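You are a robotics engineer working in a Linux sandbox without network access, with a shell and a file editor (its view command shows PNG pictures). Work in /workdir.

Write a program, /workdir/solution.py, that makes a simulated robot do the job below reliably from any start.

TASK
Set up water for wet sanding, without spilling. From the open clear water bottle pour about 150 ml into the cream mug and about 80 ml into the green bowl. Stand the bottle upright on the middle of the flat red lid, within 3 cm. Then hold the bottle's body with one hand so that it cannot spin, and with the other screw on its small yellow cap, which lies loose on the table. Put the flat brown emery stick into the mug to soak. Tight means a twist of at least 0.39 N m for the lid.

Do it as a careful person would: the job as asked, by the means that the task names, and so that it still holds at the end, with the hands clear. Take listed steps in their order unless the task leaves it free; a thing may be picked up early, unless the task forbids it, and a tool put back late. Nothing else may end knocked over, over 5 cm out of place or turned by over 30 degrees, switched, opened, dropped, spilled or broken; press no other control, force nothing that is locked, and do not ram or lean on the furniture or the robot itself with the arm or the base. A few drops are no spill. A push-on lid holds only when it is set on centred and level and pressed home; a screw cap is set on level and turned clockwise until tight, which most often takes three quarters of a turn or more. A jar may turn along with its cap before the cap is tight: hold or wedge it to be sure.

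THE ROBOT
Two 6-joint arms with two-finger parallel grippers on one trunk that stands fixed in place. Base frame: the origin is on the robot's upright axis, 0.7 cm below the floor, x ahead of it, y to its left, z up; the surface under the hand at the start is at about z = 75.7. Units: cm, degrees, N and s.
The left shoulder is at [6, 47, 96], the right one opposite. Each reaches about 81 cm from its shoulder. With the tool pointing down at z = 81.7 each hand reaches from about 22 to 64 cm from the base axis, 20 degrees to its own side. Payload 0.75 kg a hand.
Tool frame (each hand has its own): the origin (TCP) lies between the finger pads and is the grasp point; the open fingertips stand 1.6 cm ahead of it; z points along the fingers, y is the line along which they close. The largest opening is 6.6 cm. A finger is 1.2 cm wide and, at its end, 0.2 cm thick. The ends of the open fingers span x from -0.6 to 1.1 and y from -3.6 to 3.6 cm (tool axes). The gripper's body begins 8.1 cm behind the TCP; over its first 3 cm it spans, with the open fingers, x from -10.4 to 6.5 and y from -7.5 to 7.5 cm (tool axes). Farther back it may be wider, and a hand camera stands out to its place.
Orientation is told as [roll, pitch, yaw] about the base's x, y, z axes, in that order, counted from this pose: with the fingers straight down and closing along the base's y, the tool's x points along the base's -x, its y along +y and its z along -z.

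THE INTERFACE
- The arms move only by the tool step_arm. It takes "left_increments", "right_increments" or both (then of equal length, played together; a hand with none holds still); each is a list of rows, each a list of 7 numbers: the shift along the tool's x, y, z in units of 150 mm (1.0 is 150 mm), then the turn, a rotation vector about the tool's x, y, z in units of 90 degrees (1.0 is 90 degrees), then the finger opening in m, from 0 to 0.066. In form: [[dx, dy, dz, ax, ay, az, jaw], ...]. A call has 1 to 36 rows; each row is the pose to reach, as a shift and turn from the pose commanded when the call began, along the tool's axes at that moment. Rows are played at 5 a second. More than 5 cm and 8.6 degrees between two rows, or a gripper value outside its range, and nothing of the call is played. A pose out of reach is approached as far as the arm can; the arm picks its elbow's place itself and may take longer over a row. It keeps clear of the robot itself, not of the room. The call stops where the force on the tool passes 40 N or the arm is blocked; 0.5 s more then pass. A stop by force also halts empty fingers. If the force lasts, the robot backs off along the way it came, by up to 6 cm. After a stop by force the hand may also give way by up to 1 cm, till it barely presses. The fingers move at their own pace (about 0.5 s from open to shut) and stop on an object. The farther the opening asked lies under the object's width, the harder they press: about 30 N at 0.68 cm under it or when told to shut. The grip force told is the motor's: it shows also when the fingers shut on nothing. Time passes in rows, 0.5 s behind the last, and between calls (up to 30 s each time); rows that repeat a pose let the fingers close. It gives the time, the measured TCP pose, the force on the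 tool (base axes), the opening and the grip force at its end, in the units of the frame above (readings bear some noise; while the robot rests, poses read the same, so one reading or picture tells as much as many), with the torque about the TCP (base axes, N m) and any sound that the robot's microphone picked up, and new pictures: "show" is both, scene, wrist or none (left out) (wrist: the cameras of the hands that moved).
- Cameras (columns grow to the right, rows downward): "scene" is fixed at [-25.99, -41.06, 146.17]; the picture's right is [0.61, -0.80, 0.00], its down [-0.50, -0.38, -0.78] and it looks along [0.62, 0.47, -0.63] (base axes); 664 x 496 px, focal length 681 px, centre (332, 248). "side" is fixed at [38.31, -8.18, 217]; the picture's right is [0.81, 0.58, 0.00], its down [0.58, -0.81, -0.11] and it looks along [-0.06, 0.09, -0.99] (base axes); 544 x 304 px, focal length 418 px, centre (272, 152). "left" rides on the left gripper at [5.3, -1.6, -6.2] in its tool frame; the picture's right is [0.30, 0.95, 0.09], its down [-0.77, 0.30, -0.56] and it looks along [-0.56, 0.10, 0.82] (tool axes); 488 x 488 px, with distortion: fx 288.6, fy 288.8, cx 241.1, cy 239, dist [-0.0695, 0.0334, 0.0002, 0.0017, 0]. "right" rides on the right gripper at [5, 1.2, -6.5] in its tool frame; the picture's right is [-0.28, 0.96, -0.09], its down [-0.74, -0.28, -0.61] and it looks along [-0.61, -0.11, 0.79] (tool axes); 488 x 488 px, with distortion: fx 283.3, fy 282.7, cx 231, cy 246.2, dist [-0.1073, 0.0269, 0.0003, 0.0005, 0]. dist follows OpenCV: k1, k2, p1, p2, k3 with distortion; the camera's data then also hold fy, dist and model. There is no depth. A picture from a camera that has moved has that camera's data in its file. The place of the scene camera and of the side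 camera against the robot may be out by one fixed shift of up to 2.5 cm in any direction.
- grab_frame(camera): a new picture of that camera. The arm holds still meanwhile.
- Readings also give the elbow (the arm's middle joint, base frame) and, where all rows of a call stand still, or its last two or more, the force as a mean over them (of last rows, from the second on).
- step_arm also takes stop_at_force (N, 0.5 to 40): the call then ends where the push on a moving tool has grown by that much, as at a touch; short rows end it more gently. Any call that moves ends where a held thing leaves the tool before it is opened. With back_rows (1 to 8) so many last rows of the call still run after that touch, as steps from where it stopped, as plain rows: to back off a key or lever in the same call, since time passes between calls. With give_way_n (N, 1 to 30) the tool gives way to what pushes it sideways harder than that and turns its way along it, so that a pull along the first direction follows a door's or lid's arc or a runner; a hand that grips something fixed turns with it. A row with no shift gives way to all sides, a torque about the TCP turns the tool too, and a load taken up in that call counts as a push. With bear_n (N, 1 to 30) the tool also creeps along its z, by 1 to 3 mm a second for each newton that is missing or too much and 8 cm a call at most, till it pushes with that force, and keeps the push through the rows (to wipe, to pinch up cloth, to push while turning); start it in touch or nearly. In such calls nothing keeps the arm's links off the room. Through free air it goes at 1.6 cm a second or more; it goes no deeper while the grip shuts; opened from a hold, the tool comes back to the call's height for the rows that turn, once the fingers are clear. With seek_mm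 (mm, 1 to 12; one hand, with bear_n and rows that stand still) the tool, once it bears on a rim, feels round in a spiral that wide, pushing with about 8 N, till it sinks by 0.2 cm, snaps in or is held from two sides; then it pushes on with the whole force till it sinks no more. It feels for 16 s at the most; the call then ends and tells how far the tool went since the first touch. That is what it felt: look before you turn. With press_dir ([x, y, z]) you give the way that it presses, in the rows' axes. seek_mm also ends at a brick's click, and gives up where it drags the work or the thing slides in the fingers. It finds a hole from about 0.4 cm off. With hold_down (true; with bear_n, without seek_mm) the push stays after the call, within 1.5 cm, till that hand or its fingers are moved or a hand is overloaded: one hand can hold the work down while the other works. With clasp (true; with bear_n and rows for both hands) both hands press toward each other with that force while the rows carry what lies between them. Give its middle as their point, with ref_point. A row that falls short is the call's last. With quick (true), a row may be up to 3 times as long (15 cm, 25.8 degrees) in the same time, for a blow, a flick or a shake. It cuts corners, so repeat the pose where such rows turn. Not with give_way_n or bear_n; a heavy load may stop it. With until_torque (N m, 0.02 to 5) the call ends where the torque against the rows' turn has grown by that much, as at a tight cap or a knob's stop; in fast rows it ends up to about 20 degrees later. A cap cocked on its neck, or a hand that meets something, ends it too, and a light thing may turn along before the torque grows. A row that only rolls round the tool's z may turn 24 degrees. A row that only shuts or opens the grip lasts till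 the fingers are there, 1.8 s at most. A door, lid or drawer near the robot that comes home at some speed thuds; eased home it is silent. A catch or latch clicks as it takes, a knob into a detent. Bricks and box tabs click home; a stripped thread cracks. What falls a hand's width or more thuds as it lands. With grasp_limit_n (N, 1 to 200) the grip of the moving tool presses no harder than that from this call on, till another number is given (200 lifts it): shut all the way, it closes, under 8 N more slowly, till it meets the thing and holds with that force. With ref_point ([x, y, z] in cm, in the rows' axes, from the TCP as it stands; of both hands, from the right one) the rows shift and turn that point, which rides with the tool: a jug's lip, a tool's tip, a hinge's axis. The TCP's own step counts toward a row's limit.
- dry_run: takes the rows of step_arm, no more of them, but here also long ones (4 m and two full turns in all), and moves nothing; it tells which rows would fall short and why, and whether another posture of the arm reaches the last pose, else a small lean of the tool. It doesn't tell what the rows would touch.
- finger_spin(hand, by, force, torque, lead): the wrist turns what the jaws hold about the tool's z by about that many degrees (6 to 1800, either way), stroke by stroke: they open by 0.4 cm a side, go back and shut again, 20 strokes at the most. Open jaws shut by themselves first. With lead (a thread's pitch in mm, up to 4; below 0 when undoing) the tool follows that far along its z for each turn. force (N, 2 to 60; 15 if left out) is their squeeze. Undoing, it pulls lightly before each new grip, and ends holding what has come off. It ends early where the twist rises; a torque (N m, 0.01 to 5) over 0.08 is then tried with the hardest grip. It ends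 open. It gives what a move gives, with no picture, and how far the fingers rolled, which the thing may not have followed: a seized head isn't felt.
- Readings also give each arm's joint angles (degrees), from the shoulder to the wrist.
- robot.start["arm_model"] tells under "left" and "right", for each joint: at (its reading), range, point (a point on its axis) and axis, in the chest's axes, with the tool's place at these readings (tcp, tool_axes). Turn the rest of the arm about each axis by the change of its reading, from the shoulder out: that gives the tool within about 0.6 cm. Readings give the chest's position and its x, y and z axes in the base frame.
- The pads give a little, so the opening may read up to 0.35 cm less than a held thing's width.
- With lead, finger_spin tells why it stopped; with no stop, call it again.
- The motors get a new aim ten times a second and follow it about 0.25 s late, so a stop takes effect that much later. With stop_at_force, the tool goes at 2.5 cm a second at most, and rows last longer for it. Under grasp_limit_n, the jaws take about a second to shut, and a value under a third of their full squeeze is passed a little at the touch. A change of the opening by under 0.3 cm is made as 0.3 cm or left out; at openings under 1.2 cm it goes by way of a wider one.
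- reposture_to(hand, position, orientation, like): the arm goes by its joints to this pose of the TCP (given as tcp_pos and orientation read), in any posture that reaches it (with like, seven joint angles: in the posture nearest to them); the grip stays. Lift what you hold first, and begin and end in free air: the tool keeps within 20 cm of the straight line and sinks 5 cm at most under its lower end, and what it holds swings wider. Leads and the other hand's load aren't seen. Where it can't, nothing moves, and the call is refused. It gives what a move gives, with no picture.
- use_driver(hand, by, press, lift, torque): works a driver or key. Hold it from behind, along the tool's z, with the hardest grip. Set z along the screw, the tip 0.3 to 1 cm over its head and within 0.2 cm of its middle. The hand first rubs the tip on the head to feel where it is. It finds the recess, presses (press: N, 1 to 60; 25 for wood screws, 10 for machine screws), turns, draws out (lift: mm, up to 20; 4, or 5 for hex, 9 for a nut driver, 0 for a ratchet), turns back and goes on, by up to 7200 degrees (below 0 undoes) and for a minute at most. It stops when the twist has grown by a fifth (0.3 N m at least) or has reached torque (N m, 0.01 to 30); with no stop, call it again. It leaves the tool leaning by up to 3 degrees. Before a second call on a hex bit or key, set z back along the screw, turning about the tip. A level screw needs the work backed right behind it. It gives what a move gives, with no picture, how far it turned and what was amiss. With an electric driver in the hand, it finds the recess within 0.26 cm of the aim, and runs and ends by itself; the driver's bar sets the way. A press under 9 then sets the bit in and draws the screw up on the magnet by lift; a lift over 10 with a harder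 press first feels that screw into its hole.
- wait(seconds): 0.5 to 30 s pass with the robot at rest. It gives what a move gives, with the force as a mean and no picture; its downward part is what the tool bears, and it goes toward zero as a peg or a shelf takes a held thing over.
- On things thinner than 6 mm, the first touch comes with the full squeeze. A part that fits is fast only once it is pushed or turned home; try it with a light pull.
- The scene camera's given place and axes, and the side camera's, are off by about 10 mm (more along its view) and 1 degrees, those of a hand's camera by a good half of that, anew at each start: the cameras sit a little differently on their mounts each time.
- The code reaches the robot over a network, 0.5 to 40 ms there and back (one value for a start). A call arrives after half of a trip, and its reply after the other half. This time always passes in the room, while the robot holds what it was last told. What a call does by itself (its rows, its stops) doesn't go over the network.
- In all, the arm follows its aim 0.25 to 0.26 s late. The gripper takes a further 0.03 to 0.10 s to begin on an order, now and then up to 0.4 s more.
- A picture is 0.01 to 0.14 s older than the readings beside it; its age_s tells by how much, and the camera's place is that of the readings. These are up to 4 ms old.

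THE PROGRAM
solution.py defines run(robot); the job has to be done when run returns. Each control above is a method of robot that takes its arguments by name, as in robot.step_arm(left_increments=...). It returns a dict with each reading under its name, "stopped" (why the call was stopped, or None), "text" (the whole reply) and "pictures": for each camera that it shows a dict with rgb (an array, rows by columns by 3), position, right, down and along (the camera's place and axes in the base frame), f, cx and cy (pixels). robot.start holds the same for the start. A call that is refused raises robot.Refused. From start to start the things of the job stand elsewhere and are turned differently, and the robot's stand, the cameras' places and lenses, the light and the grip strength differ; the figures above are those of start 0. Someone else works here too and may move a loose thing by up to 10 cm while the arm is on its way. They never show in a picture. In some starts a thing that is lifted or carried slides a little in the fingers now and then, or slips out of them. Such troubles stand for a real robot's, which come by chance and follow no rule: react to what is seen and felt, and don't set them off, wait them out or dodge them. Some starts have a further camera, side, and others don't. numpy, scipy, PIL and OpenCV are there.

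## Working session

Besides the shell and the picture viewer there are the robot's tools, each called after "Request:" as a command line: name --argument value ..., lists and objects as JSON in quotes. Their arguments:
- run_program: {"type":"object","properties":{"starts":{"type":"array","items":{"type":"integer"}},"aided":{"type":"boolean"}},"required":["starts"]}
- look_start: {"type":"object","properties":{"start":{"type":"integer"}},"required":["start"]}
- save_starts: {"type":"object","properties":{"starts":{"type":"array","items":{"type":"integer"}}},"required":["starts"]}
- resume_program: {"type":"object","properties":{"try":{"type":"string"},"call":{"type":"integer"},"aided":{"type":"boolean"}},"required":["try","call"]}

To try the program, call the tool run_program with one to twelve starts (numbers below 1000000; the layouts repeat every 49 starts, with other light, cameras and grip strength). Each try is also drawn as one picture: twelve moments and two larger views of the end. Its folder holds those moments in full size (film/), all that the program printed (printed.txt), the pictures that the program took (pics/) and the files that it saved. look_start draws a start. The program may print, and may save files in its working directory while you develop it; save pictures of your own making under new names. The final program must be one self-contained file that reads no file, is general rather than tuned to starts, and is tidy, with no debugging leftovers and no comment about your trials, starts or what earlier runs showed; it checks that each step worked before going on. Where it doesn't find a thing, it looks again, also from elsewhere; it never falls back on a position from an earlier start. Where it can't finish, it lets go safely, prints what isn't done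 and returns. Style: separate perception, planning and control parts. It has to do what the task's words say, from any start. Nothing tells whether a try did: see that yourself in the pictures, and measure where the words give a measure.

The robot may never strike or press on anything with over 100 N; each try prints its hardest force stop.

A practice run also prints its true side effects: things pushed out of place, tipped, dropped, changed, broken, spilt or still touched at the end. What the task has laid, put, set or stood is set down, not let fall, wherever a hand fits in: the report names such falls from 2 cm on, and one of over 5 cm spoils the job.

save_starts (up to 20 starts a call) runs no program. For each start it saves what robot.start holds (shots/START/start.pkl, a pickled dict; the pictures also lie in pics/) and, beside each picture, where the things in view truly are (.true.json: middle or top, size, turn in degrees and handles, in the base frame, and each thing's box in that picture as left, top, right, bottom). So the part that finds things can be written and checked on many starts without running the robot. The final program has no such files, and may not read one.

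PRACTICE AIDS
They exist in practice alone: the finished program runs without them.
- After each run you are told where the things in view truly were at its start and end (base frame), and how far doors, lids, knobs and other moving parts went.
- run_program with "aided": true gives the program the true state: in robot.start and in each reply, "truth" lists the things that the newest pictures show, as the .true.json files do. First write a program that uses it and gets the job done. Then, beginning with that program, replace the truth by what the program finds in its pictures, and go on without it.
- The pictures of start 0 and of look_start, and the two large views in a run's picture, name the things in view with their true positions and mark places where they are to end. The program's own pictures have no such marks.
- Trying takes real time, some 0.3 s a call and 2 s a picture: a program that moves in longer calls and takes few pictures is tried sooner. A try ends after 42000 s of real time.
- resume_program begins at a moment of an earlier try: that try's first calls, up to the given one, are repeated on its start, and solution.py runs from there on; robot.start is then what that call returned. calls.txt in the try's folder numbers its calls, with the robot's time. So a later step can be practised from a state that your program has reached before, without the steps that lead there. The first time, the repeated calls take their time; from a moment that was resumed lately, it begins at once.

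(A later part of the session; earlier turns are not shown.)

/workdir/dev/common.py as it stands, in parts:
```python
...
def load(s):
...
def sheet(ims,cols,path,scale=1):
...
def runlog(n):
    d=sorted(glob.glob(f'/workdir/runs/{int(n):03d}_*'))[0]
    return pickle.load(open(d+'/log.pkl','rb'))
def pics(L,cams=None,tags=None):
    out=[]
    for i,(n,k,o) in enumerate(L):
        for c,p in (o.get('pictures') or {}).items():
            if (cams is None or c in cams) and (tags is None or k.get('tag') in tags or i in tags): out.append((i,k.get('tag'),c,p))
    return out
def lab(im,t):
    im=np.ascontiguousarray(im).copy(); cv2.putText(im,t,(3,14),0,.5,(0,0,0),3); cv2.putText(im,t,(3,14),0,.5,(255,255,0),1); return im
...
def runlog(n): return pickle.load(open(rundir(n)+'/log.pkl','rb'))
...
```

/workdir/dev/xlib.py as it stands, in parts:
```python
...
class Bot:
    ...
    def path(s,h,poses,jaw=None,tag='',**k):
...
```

```bash
cd /workdir/dev; cat edge.py fing.py objs.py t8.py; cat e3.py | head -40
```

```text
from common import *
from scipy import ndimage as ndi
def profiles(F,uv,n,reach,step=.5):
    t=np.arange(-reach,reach+1e-6,step); P=(uv[:,None]+t[None,:,None]*n[:,None]).astype(np.float32)
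    return t,cv2.remap(F,P[...,0],P[...,1],cv2.INTER_LINEAR,borderMode=cv2.BORDER_REPLICATE)
def inside(uv,im,m=3): return (uv>=m).all(-1)&(uv<np.array(im.shape[1::-1])-m).all(-1)
def peak(t,r):
    k=np.clip(r.argmax(1),1,len(t)-2); i=np.arange(len(r)); a,b,c=r[i,k-1],r[i,k],r[i,k+1]
    return t[k]+np.clip((a-c)/(2*np.minimum(a-2*b+c,-1e-9)),-1,1)*(t[1]-t[0]),b
def shiftsearch(t,r,n,reach):
    g=np.arange(-reach,reach+.1,1.); D=np.stack(np.meshgrid(g,g),-1).reshape(-1,2); D=D[np.hypot(*D.T)<=reach]
    k=np.clip(np.round((D@n.T-t[0])/(t[1]-t[0])).astype(int),0,len(t)-1)
    S=r[np.arange(len(r)),k].mean(1); return D[S.argmax()],S.max()
from edge import *
# outer edge A0->A1, tip B->C, far edge C->D
def pts(m,jaw):
    A0=np.array([m[0],m[1],1.6]);A1=np.array([m[2],m[3],-2.]);B=np.array([.6,m[4],m[9]]);C=np.array([-.6,m[4],m[9]]);C0=np.array([m[5],m[6],1.6]);D=np.array([m[7],m[8],-2.])
    P=[];T=[]
    for s in (1,-1):
        for a,b,n,e in((A1,A0,24,.03),(B,C,10,.15),(C0,D,24,.03)):
            t=np.linspace(e,1-e,n)[:,None]; P.append((a+(b-a)*t+[0,jaw/2,0])*[1,s,1]); T.append(np.tile((b-a)*[1,s,1]*s,(n,1)))
    return np.vstack(P),np.vstack(T)
def outline(C,m,jaw):
    P,T=pts(m,jaw); u=C.proj(P); d=C.proj(P+T*1e-3)-u; d/=np.linalg.norm(d,axis=1)[:,None]
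    return u,np.c_[-d[:,1],d[:,0]]
def meas(C,m,jaw,reach,first=False):
    g=C.rgb.astype(np.float32).mean(2); u,n=outline(C,m,jaw)
    t,p=profiles(g,u,n,reach+3)
    if first:
        r=np.clip(ndi.gaussian_filter1d(np.log(p+15),5,axis=1,order=1),0,1); d,_=shiftsearch(t,r,n,reach); u=u+d; t,p=profiles(g,u,n,12)
    r=ndi.gaussian_filter1d(p,2,axis=1,order=1); o,b=peak(t,r); ok=(b>4)&inside(u,g)
    return u+o[:,None]*n,n,ok
if __name__=='__main__':
    G=[]
    for s in range(60):
        st,_,_=load(s)
        for h in('left','right'): G.append([(toolcam(st,h),6.6)])
    for r in('7_0','7_4','7_7'):
        L=runlog(r)
        for h in('left','right'): G.append([(toolcam(state(L,i),h,p),state(L,i)[h+'_opening']) for i,t,c,p in pics(L,[h])])
    m=np.array([.65,.2,1.7,1.2,0,-.6,0,-1.7,0,1.6]); X=np.zeros((len(G),6)); sig=np.array([.4]*3+[.5]*3)
    def res(g,M,x,m): return np.concatenate([((C.moved(x).proj(pts(m,j)[0])-u)*n).sum(1)[ok] for (C,j),(u,n,ok) in zip(g,M)]+[x/sig*1.5])
    for it,reach in enumerate((35,12,8,4,3,2,2,2)):
        H=np.zeros((len(m),)*2); gr=np.zeros(len(m)); E=[]
        for k,g in enumerate(G):
            M=[meas(C.moved(X[k]),m,j,reach,it==0) for C,j in g]
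            sc=max(.5,reach/8)
            for _ in range(3):
                z=np.r_[X[k],m]; f=lambda z:res(g,M,z[:6],z[6:]); r=f(z); J=np.array([(f(z+e*1e-4)-r)/1e-4 for e in np.eye(len(z))]).T
                w=1/(1+(r/sc)**2); w[-6:]=1*(10 if it<2 else 1); A=J.T@(J*w[:,None]); b=J.T@(w*r)
                X[k]-=np.linalg.solve(A[:6,:6],b[:6])
            S=np.linalg.solve(A[:6,:6],A[:6,6:]); H+=A[6:,6:]-A[6:,:6]@S; gr+=b[6:]-S.T@b[:6]; E.append(np.median(np.abs(r)))
        m=m-np.linalg.solve(H+np.eye(len(m))*10,gr); print(np.round(m,3),np.median(E),np.max(E))
    np.set_printoptions(precision=3); print(m)
    for k in(0,1): print(X[k::2].mean(0),X[k::2].std(0),np.abs(X[k::2]).max(0))
    print(np.round(E,2)); print(X[-6:]); print(X[[0,1,8,9,14,15]])
    pickle.dump((m,X),open('fing.pkl','wb'))
from edge import *
import fing
FM=pickle.load(open('fing.pkl','rb'))[0]
def fingermask(Ct,jaw):
    m=np.zeros(Ct.rgb.shape[:2],np.uint8)
    for s in(1,-1):
        P=(np.array([[.8,.22,1.65],[.8,0,1.65],[-.3,0,1.65],[-.6,0,1.65],[-2.6,.6,-5],[-2.6,3,-4],[1.6,1.9,-2.4]])+[0,jaw/2,0])*[1,s,1]
        cv2.fillConvexPoly(m,cv2.convexHull(Ct.proj(P).astype(np.int32)),1)
    return cv2.dilate(m,np.ones((9,9),np.uint8))>0
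def balance(rgb):
    f=cv2.GaussianBlur(rgb.astype(np.float32),(0,0),.7); v=f.reshape(-1,3); lum=v.min(1)
    sel=v[(lum>np.percentile(lum,70))]; s2=sel[sel.max(1)<250]
    w=np.median(s2 if len(s2)>3000 else sel,axis=0); return f/w
def scores(rgb):
    f=balance(rgb); r,g,b=np.log(f+.08).transpose(2,0,1)
    return dict(lid=np.clip((r-g)/.8,0,1)*np.clip((.5-(g-b))/.2,0,1),bowl=np.clip((g-np.maximum(r,b-.05))/.3,0,1),cap=np.clip((g-b)/.8,0,1),ring=np.clip((g-b)/.4,0,1)*np.clip((r-g+.25)/.15,0,1),
      mug=np.clip((g-b)/.2,0,1),stick=np.clip(-b/.9,0,1))
SH=dict(lid=np.array([8.5,4.9,2.5,1.0,8.2,4.7,2.3,2.7]),bowl=np.array([6.2,4.0,4.4,3.6]),cap=np.array([1.6,1.55]),mug=np.array([3.8,3.9]),stick=np.array([8,.9,1.]),ring=np.array([1.65,19.3,19.8]))
def shape(n,s):
    z=lambda h:np.array([0,0,h])
    if n=='lid': return np.vstack([rrect(*s[:3])+z(s[3]),rrect(*s[4:7])+z(s[7])])
    if n=='bowl': return np.vstack([circle(z(s[1]),s[0]),circle(z(s[2]),s[0])])
    if n=='cap': return np.vstack([circle(z(0),s[0]),circle(z(1.3),s[1])])
    if n=='mug': return np.vstack([circle(z(0.2),s[0]),circle(z(9.4),s[1])])
    if n=='stick': return np.vstack([rrect(s[0],s[1],.01,2)+z(h) for h in(0,s[2])])
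    if n=='ring': return np.vstack([circle(z(h),s[0]) for h in s[1:]])
def hull(u,N=40):
    idx=cv2.convexHull(u.astype(np.float32),returnPoints=False)[:,0]; nx=np.roll(idx,-1); e=u[nx]-u[idx]; l=np.linalg.norm(e,axis=1)+1e-9; cum=np.r_[0,np.cumsum(l)]
    s=(np.arange(N)+.5)/N*cum[-1]; k=np.searchsorted(cum,s)-1; w=(s-cum[k])/l[k]; n=np.c_[e[k,1],-e[k,0]]/l[k,None]
    return idx[k],nx[k],w[:,None],n
def placement(tr):
    z0=tr['bottle']['foot_top_z'][0]; D={}
    for n in SH:
        t=tr['bottle' if n=='ring' else n]; xy=mugc(t) if n=='mug' else t['centre'][:2]
        D[n]=np.array([*xy,z0,t['yaw']])
    return D
def world(n,s,pl): return shape(n,s)@Rot.from_euler('z',pl[3],degrees=True).as_matrix().T+pl[:3]
NS=dict(lid=60,bowl=50,cap=20,mug=40,stick=40,ring=20)
def measure(C,S,fm,PL,SH,reach,first=False):
    out={}; pre=[]
    f=C.rgb.astype(np.float32)
    for n in SH:
        P=world(n,SH[n],PL[n]); c=(P.mean(0)-C.p)@C.R
        if c[2]<np.hypot(*c[:2])*.75: continue
        U=C.proj(P); a,b,w,nr=hull(U,NS[n]); u=U[a]*(1-w)+U[b]*w
        u=C.proj(P[a]*(1-w)+P[b]*w)
        t,p=profiles(S[n],u,nr,reach+2); r=-ndi.gaussian_filter1d(p,2.5,axis=1,order=1)*6.3
        if first: pre.append((np.clip(ndi.maximum_filter1d(r,9,axis=1),0,1)*inside(u,f)[:,None],nr)); continue
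        o,h=peak(t,r*(1-.4*(t/(reach+2))**2)); u=u+o[:,None]*nr
        t,p=profiles(f,u,nr,4); g=np.linalg.norm(ndi.gaussian_filter1d(p,1.2,axis=1,order=1),axis=2); o,_=peak(t[4:-4],g[:,4:-4]); u=u+o[:,None]*nr
        ok=inside(u,f)&(h>.25); ui=np.clip(u.astype(int),0,np.array(f.shape[1::-1])-1); ok&=~fm[ui[:,1],ui[:,0]]
        if ok.sum()>4: out[n]=(a[ok],b[ok],w[ok],u[ok],nr[ok])
    if first: return shiftsearch(t,np.vstack([p[0] for p in pre]),np.vstack([p[1] for p in pre]),reach)[0]
    return out
def resid(C,M,PL,SH,split=False):
    R={}
    for n,(a,b,w,u,nr) in M.items():
        P=world(n,SH[n],PL[n]); R[n]=((C.proj(P[a]*(1-w)+P[b]*w)-u)*nr).sum(1)
    return R if split else np.concatenate(list(R.values()))
if __name__=='__main__':
    X=pickle.load(open('fing.pkl','rb'))[1]; k=120; V=[]
    for r in('7_0','7_4','7_7'):
        L=runlog(r); PL=placement(load(int(r[2:]))[1])
        for h in('left','right'):
            for i,t,c,p in pics(L,[h]):
                o=state(L,i); Ct=toolcam(o,h,p).moved(X[k]); R=rpy2R(o[h+'_orientation']); C=Cam(p); C.p=o[h+'_tcp_pos']+R@Ct.p; C.R=R@Ct.R
                V.append(dict(r=r,h=h,i=i,C=C,Ct=Ct,S=scores(C.rgb),fm=fingermask(Ct,o[h+'_opening']),PL=PL,x=np.zeros(6),o={k:v for k,v in o.items() if k!='pictures'}))
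            k+=1
    for v in V:
        d=measure(v['C'],v['S'],v['fm'],v['PL'],SH,45,True); v['x'][3:]=np.degrees(v['C'].R@[d[1],-d[0],0]/v['C'].f[0]/1.15)
    names=list(SH); cut=np.cumsum([len(SH[n]) for n in names])[:-1]; s0=np.concatenate([SH[n] for n in names]); s=s0.copy()
    un=lambda s:dict(zip(names,np.split(s,cut)))
    for it,reach in enumerate((14,10,6,4,3,2,2,2)):
        H=np.eye(len(s))*30; gr=(s-s0)*30; E=[]
        for v in V:
            M=v['M']=measure(v['C'].moved(v['x']),v['S'],v['fm'],v['PL'],un(s),reach)
            f=lambda z:np.r_[resid(v['C'].moved(z[:6]),M,v['PL'],un(z[6:])),z[:6]*np.array([1,1,1,.3,.3,.3])*(reach/2 if it<3 else .3)]
            v['x']=least_squares(lambda x:f(np.r_[x,s]),v['x'],loss='cauchy',f_scale=max(.5,reach/5),max_nfev=8).x
            z=np.r_[v['x'],s]; r=f(z); v['e']=np.median(np.abs(r)); E.append(v['e'])
            if it>2:
                J=np.array([(f(z+e*1e-4)-r)/1e-4 for e in np.eye(len(z))]).T; w=1/(1+(r/.6)**2); A=J.T@(J*w[:,None]); b=J.T@(w*r)
                Sx=np.linalg.solve(A[:6,:6],A[:6,6:]); H+=A[6:,6:]-A[6:,:6]@Sx; gr+=b[6:]-Sx.T@b[:6]; v['A']=A[:6,:6]
        s=s-np.linalg.solve(H,gr); print(np.median(E),np.max(E))
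    print(un(s))
    ims=[]
    for v in V[40:64:3]:
        im=v['C'].rgb.copy(); C=v['C'].moved(v['x'])
        for n,(a,b,w,u,nr) in v['M'].items():
            P=world(n,un(s)[n],v['PL'][n])
            for q in C.proj(P[a]*(1-w)+P[b]*w): cv2.circle(im,tuple(np.round(q).astype(int)),1,(0,0,255),-1)
        ims.append(im)
    sheet(ims,4,'../tmp/a.png')
    for v in V: v.pop('S'); v.pop('fm')
    pickle.dump((V,un(s)),open('views.pkl','wb'))
from objs import *
from xlib import fk,ik,SIDE,sh,rot,EX,EY,EZ,L1,L2,OFF
V,S=pickle.load(open('views.pkl','rb'))
np.set_printoptions(precision=2)
def axes(h,q):
    s=SIDE[h]; A=rot(EZ,s*q[0]); e=sh(h)+A@rot(EY,q[1]+OFF)@EZ*L1; B=A@rot(EY,q[1]+q[2]); w=e+B@EZ*L2; D=B@rot(EZ,s*q[3])@rot(EY,q[4])
    return np.array([s*EZ,A[:,1],A[:,1],s*B[:,2],D[:,1],s*D[:,2]]),np.array([sh(h),sh(h),e,w,w,w])
def design(v,mode):
    o=v['o'];h=v['h'];q=np.delete(o[h+'_joint angles'],2); ax,pt=axes(h,q); c=v['C'].p; R=rpy2R(o[h+'_orientation']); tcp=np.array(o[h+'_tcp_pos'])
    tw=lambda a,p:np.r_[np.radians(np.cross(a,c-p)),a]
    cols=[tw(a,p) for a,p in zip(ax,pt)]; sg=[2]*6
    if 'g' in mode:
        ms=[(1,(pt[1]+pt[2])/2,.8),(2,(pt[2]+pt[3])/2,.8),(5,tcp-R[:,2]*11-R[:,0]*1.5,.7)]
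        for j in range(1,6):
            tq=sum(np.cross(p-pt[j],[0,0,-m*.0981])@ax[j] for k,p,m in ms if k>=j); cols.append(cols[j]*tq); sg.append(1)
    if 'm' in mode:
        for k in range(3): cols.append(np.r_[R[:,k],0,0,0]); sg.append(.3)
        for k in range(3): cols.append(tw(R[:,k],tcp)); sg.append(.5)
    if 'b' in mode:
        for k in range(3): cols.append(np.r_[np.eye(3)[k],0,0,0]); sg.append(.5)
        for k in range(2): cols.append(tw(np.eye(3)[k],sh(h))); sg.append(1)
    return np.array(cols).T,np.array(sg)
for mode in('','g','m','b','gmb'):
  print('mode',mode)
  for r in('7_0','7_4','7_7'):
    for h in('left','right'):
        W=[v for v in V if v['r']==r and v['h']==h and len(v['M'])>=4]
        D=[design(v,mode)[0] for v in W]; sg=design(W[0],mode)[1]
        Ws=[np.linalg.cholesky(np.linalg.inv(np.linalg.inv(v['A'])*4+np.diag([.05]*3+[.15]*3)**2)).T for v in W]
        f=least_squares(lambda z:np.concatenate([w@(d@z-v['x']) for v,d,w in zip(W,D,Ws)]+[z/sg]),np.zeros(len(sg)),loss='soft_l1',f_scale=2)
        E=np.array([d@f.x-v['x'] for v,d in zip(W,D)])
        print(r,h[0],f.x,'res',np.median(np.abs(E),0)*1.5,round(f.cost))
def main(b):
    h='left'; g='right'
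    B=np.array(b.truth['bottle']['centre']); z0=b.truth['bottle']['foot_top_z'][0]; M=mugc(b.truth['mug'])
    az=azim(h,B)+12
    R=tool(az,15); G=np.array([B[0],B[1],z0+10.5])
    b.by(g,[0,-12,8]); b.by(h,[0,0,5])
    b.goto(h,G-R[:,2]*7+[0,0,15],R,tag='high')
    b.line(h,G-R[:,2]*7,tag='pre'); b.settle(h,G-R[:,2]*7,R); b.grab(h,'pre')
    for i in range(3):
        b.by(h,R[:,2]*2,v=.5,show='wrist',tag='in'); print(b.truth['bottle'])
    b.by(h,R[:,2]*1,v=.5,show='both',tag='in'); print(b.truth['bottle'])
    b.by(h,0,jaw=5.2,hold=5,show='both',tag='shut'); print(b.truth['bottle'])
    b.by(h,[0,0,10],v=1,show='both',tag='lift'); print(b.truth['bottle'])
```

```bash
cd /workdir/dev; python3 -c "
from common import *
ims=[]
for s in (1,2,5,10,12,19,22,30,38):
    st,tr,_=load(s); ims.append(lab(st['pictures']['scene']['rgb'],str(s)))
sheet(ims,3,'/workdir/tmp/a.png')
for s in range(49):
    st,tr,_=load(s); print(s,*[f\"{n[:4]} {tr[n]['centre'][0]:.0f},{tr[n]['centre'][1]:.0f}\"+(f\"/{tr[n]['yaw']:.0f}\" if n in('mug','stick') else '') for n in ('bottle','mug','bowl','lid','cap','stick') if n in tr],'S' if 'side' in st['pictures'] else '')
"
```

```text
0 bott 39,-1 mug 37,26/101 bowl 44,-21 lid 26,-11 cap 28,0 stic 29,-27/-163 S
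1 bott 40,6 mug 24,20/159 bowl 46,-18 lid 28,-6 cap 28,6 stic 28,-26/9 S
2 bott 41,-7 mug 45,20/-76 bowl 52,-24 lid 30,-7 cap 31,6 stic 32,-23/-138 S
3 bott 40,-4 mug 38,10/-134 bowl 48,-19 lid 27,-6 cap 27,7 stic 31,-23/-5 S
4 bott 42,2 mug 34,29/-116 bowl 50,-14 lid 31,-2 cap 31,10 stic 36,-20/-57 S
5 bott 50,-6 mug 47,24/145 bowl 56,-20 lid 38,-11 cap 38,0 stic 30,-21/95 S
6 bott 45,1 mug 33,20/-156 bowl 49,-15 lid 29,-9 cap 31,2 stic 27,-27/154 S
7 bott 41,10 mug 40,22/138 bowl 46,-8 lid 28,-2 cap 29,10 stic 32,-19/134 S
8 bott 44,11 mug 32,23/-50 bowl 51,-18 lid 30,-4 cap 33,7 stic 34,-21/80 S
9 bott 41,6 mug 37,27/78 bowl 43,-15 lid 28,-2 cap 29,9 stic 34,-20/-97 S
10 bott 54,38 mug 52,49/-139 bowl 64,11 lid 44,21 cap 44,33 stic 44,2/83 S
11 bott 43,8 mug 31,21/-100 bowl 49,-7 lid 31,-1 cap 31,11 stic 37,-19/15 S
12 bott 64,-58 mug 64,-48/136 bowl 58,-75 lid 48,-57 stic 44,-77/51 S
13 bott 43,4 mug 44,22/-172 bowl 64,-10 lid 30,-3 cap 31,8 stic 28,-18/161 S
14 bott 37,8 mug 32,24/86 bowl 47,-3 lid 28,1 cap 28,13 stic 29,-16/52 S
15 bott 43,2 mug 34,17/26 bowl 62,-11 lid 29,-4 cap 31,8 stic 33,-19/-16 S
16 bott 49,7 mug 48,19/-103 bowl 50,-7 lid 33,1 cap 35,13 stic 31,-12/-20 S
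17 bott 48,9 mug 43,30/22 bowl 51,-8 lid 32,0 cap 32,12 stic 30,-17/-154 S
18 bott 45,6 mug 29,26/-174 bowl 48,-10 lid 30,-2 cap 32,10 stic 37,-19/75 S
19 bott 60,28 mug 51,39/-33 bowl 63,10 lid 46,16 cap 47,28 stic 39,-1/-105 S
20 bott 39,9 mug 35,23/-83 bowl 42,-14 lid 25,-6 cap 25,7 stic 27,-22/-13 S
21 bott 43,-1 mug 45,33/136 bowl 49,-11 lid 32,-1 cap 33,11 stic 32,-21/61 S
22 bott 44,8 mug 24,25/-60 bowl 57,3 lid 38,-2 cap 32,7 stic 47,-15/-113 S
23 bott 44,-3 mug 37,8/54 bowl 61,-16 lid 27,-6 cap 29,5 stic 36,-22/-98 S
24 bott 42,13 mug 30,31/16 bowl 45,-14 lid 28,-4 cap 29,8 stic 33,-22/4 S
25 bott 39,0 mug 43,30/67 bowl 43,-12 lid 25,-6 cap 26,6 stic 26,-22/128 S
26 bott 38,3 mug 36,29/65 bowl 45,-14 lid 27,-6 cap 30,5 stic 34,-25/3 S
27 bott 47,6 mug 37,17/147 bowl 57,-0 lid 38,-8 cap 31,2 stic 49,-20/9 S
28 bott 44,-6 mug 35,18/-111 bowl 48,-20 lid 30,-12 cap 32,-0 stic 26,-26/137 S
29 bott 40,4 mug 35,17/105 bowl 44,-12 lid 28,-5 cap 28,7 stic 29,-26/173 S
30 bott 42,-4 mug 42,9/-12 bowl 61,-16 lid 27,-8 cap 30,3 stic 29,-27/-26 S
31 bott 47,-2 mug 32,20/167 bowl 48,-15 lid 32,-5 cap 34,6 stic 30,-22/-33 S
32 bott 42,10 mug 40,28/98 bowl 60,-9 lid 26,-2 cap 27,10 stic 33,-17/-89 S
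33 bott 40,-2 mug 39,12/-38 bowl 47,-12 lid 28,-7 cap 30,5 stic 28,-24/51 S
34 bott 42,2 mug 42,12/-172 bowl 49,-14 lid 32,-7 cap 33,5 stic 30,-24/-152 S
35 bott 42,8 mug 35,21/-126 bowl 47,-15 lid 28,-8 cap 28,3 stic 36,-26/153 S
36 bott 40,6 mug 40,17/119 bowl 47,-11 lid 30,-2 cap 30,9 stic 31,-19/152 S
37 bott 41,-5 mug 31,17/9 bowl 44,-18 lid 26,-8 cap 26,4 stic 33,-26/95 S
38 bott 50,28 mug 53,43/-113 bowl 58,13 lid 37,23 cap 40,34 stic 46,2/-3 S
39 bott 41,4 mug 35,24/-37 bowl 51,-10 lid 30,-3 cap 31,9 stic 33,-22/62 S
40 bott 39,3 mug 36,17/-56 bowl 45,-23 lid 26,-9 cap 28,2 stic 28,-26/-129 S
41 bott 43,9 mug 39,31/-25 bowl 46,-10 lid 28,-3 cap 30,10 stic 29,-20/-125 S
42 bott 46,6 mug 28,18/-140 bowl 51,-14 lid 31,-5 cap 33,6 stic 41,-17/104 S
43 bott 41,-5 mug 46,22/105 bowl 48,-20 lid 30,-8 cap 31,3 stic 31,-29/11 S
44 bott 39,8 mug 39,21/-73 bowl 47,-16 lid 31,-8 cap 31,4 stic 32,-24/46 S
45 bott 40,14 mug 26,20/22 bowl 49,-14 lid 28,-5 cap 27,7 stic 32,-16/-165 S
46 bott 40,2 mug 36,26/-135 bowl 43,-21 lid 28,-3 cap 31,8 stic 25,-19/37 S
47 bott 40,4 mug 41,26/-110 bowl 46,-8 lid 29,-5 cap 30,8 stic 35,-25/-163 S
48 bott 44,-3 mug 44,16/-8 bowl 46,-18 lid 30,-9 cap 30,3 stic 32,-25/-148 S
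```

View /workdir/tmp/a.png

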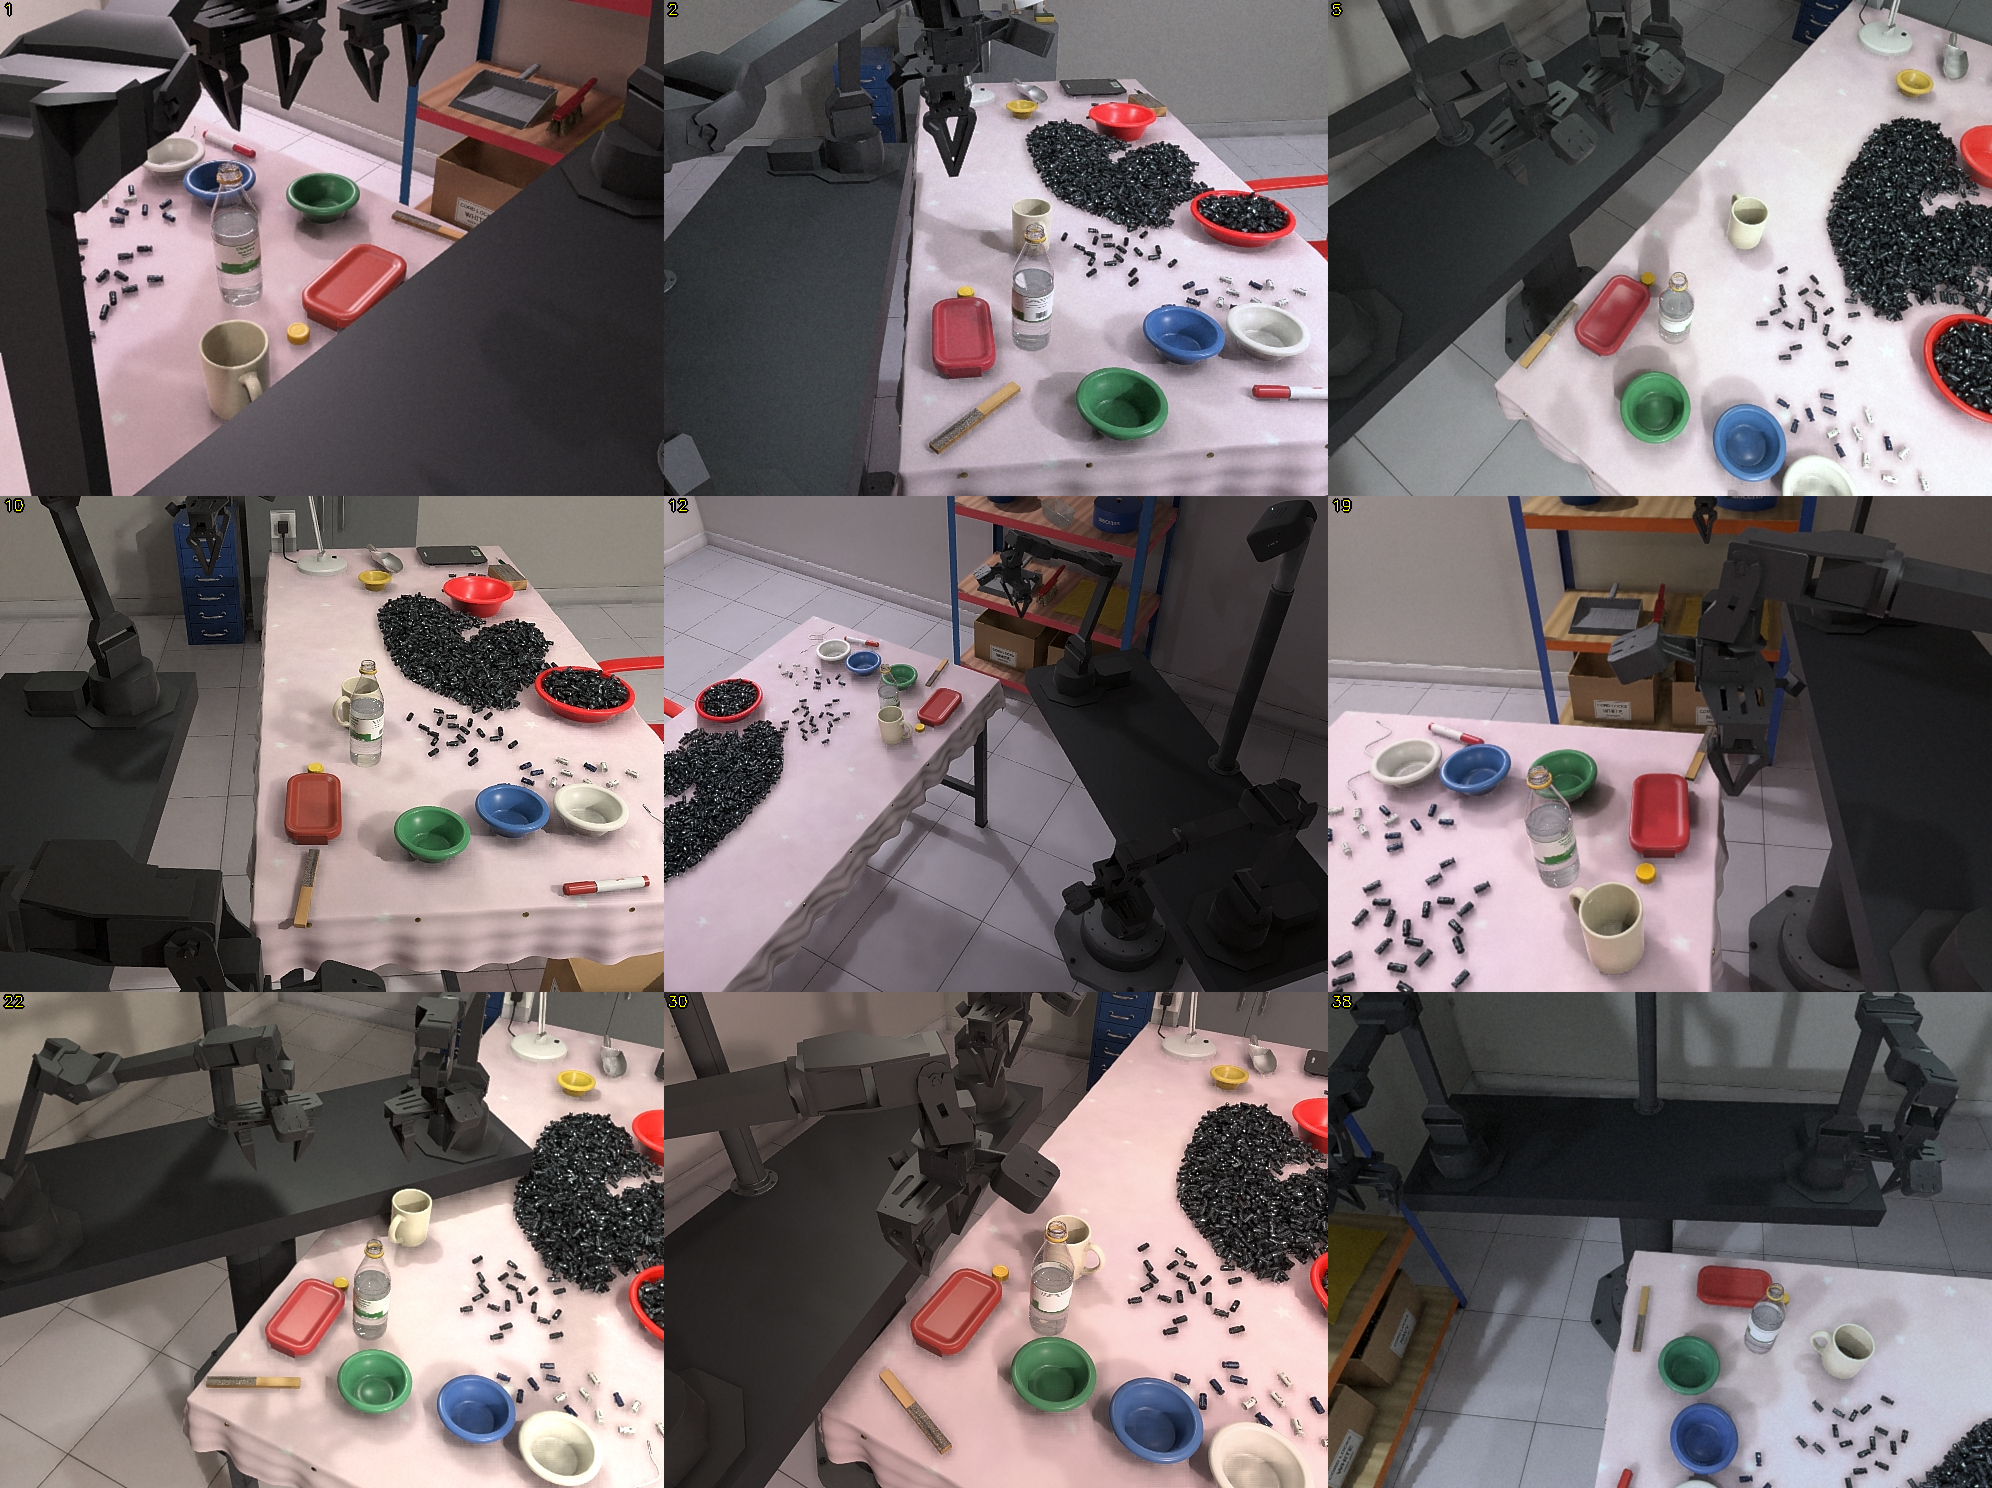

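```bash
cd /workdir/dev; python3 -c "
from common import *
V,S=pickle.load(open('views.pkl','rb')); print(S)
L=runlog(9)
print(set(k for n,_,o in L for k in o))
print([l for n,_,o in L for l in o.get('text','').split('\n') if 'sound' in l or 'heard' in l][:5])
print({k:v for k,v in L[0][2]['pictures']['left'].items() if k!='rgb'})
for r in('7_0','7_4','7_7'):
  L=runlog(r)
  for h in('left','right'):
    out=[]
    for i,t,c,p in pics(L,[h])[::3]:
        v=p['rgb'].reshape(-1,3).astype(float); lum=v.min(1); w=np.median(v[lum>np.percentile(lum,70)],0); out.append(w.astype(int).tolist())
    print(r,h,out)
"; python3 - <<'E'
import sys; sys.path.insert(0,'/workdir/dev')
from common import *
ims=[]
for s in (1,5,10,12,22,30):
    st,tr,_=load(s)
    for c in('left','right','side'): ims.append(lab(st['pictures'][c]['rgb'],f'{s} {c}'))
sheet(ims,6,'/workdir/tmp/a.png',.6)
E
```

```text
{'lid': array([8.6 , 4.8 , 3.26, 0.85, 8.47, 4.87, 2.98, 2.51]), 'bowl': array([6.18, 3.68, 4.16, 3.6 ]), 'cap': array([1.44, 1.45]), 'mug': array([3.75, 3.84]), 'stick': array([7.98, 0.88, 0.89]), 'ring': array([ 1.6 , 19.65, 20.04])}
{'taken', 'right_orientation', 'arm_model', 'right_finger_force', 'left_orientation', 'left_opening', 'left_elbow', 'left_mean force', 'left_wrist_force', 'right_opening', "right joints allow a turn about the tool's z of", "left joints allow a turn about the tool's z of", 'stopped in row 5 (right hand)', 'chest position', 'right_tcp_pos', 'stops so far', 'left_joint angles', 'left_finger_force', 'right_torque', 'clock', 'right_joint angles', 'truth', 'right_mean force', 'pictures', 'left_tcp_pos', 'right_wrist_force', 'stopped', 'right_elbow', 'chest axes', 'text', 'left_torque'}
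[]
{'position': array([ 21.57,   9.62, 113.78]), 'right': array([-0.3 ,  0.95, -0.08]), 'down': array([0.77, 0.3 , 0.56]), 'along': array([ 0.56,  0.11, -0.82]), 'f': 288.6, 'cx': 241.1, 'cy': 239.0, 'fy': 288.8, 'dist': array([-0.07,  0.03,  0.  ,  0.  ,  0.  ]), 'model': 'radial', 'age_s': 0.038}
7_0 left [[210, 175, 160], [222, 186, 169], [237, 198, 180], [236, 199, 182], [226, 190, 173], [217, 183, 168], [222, 185, 169]]
7_0 right [[187, 164, 166], [207, 180, 182], [189, 165, 166], [203, 178, 180], [201, 181, 184], [202, 183, 184], [173, 150, 152]]
7_4 left [[252, 229, 235], [233, 210, 211], [246, 218, 224], [239, 217, 224], [254, 235, 241], [236, 215, 219], [233, 208, 213]]
7_4 right [[254, 222, 217], [254, 216, 212], [254, 220, 215], [255, 247, 241], [255, 238, 229], [255, 249, 244], [255, 239, 234]]
7_7 left [[195, 169, 165], [186, 157, 155], [199, 167, 165], [198, 173, 171], [196, 172, 168], [219, 189, 188], [179, 151, 149]]
7_7 right [[235, 220, 207], [184, 166, 157], [222, 201, 190], [220, 202, 194], [222, 203, 195], [214, 199, 192], [220, 199, 188]]
```

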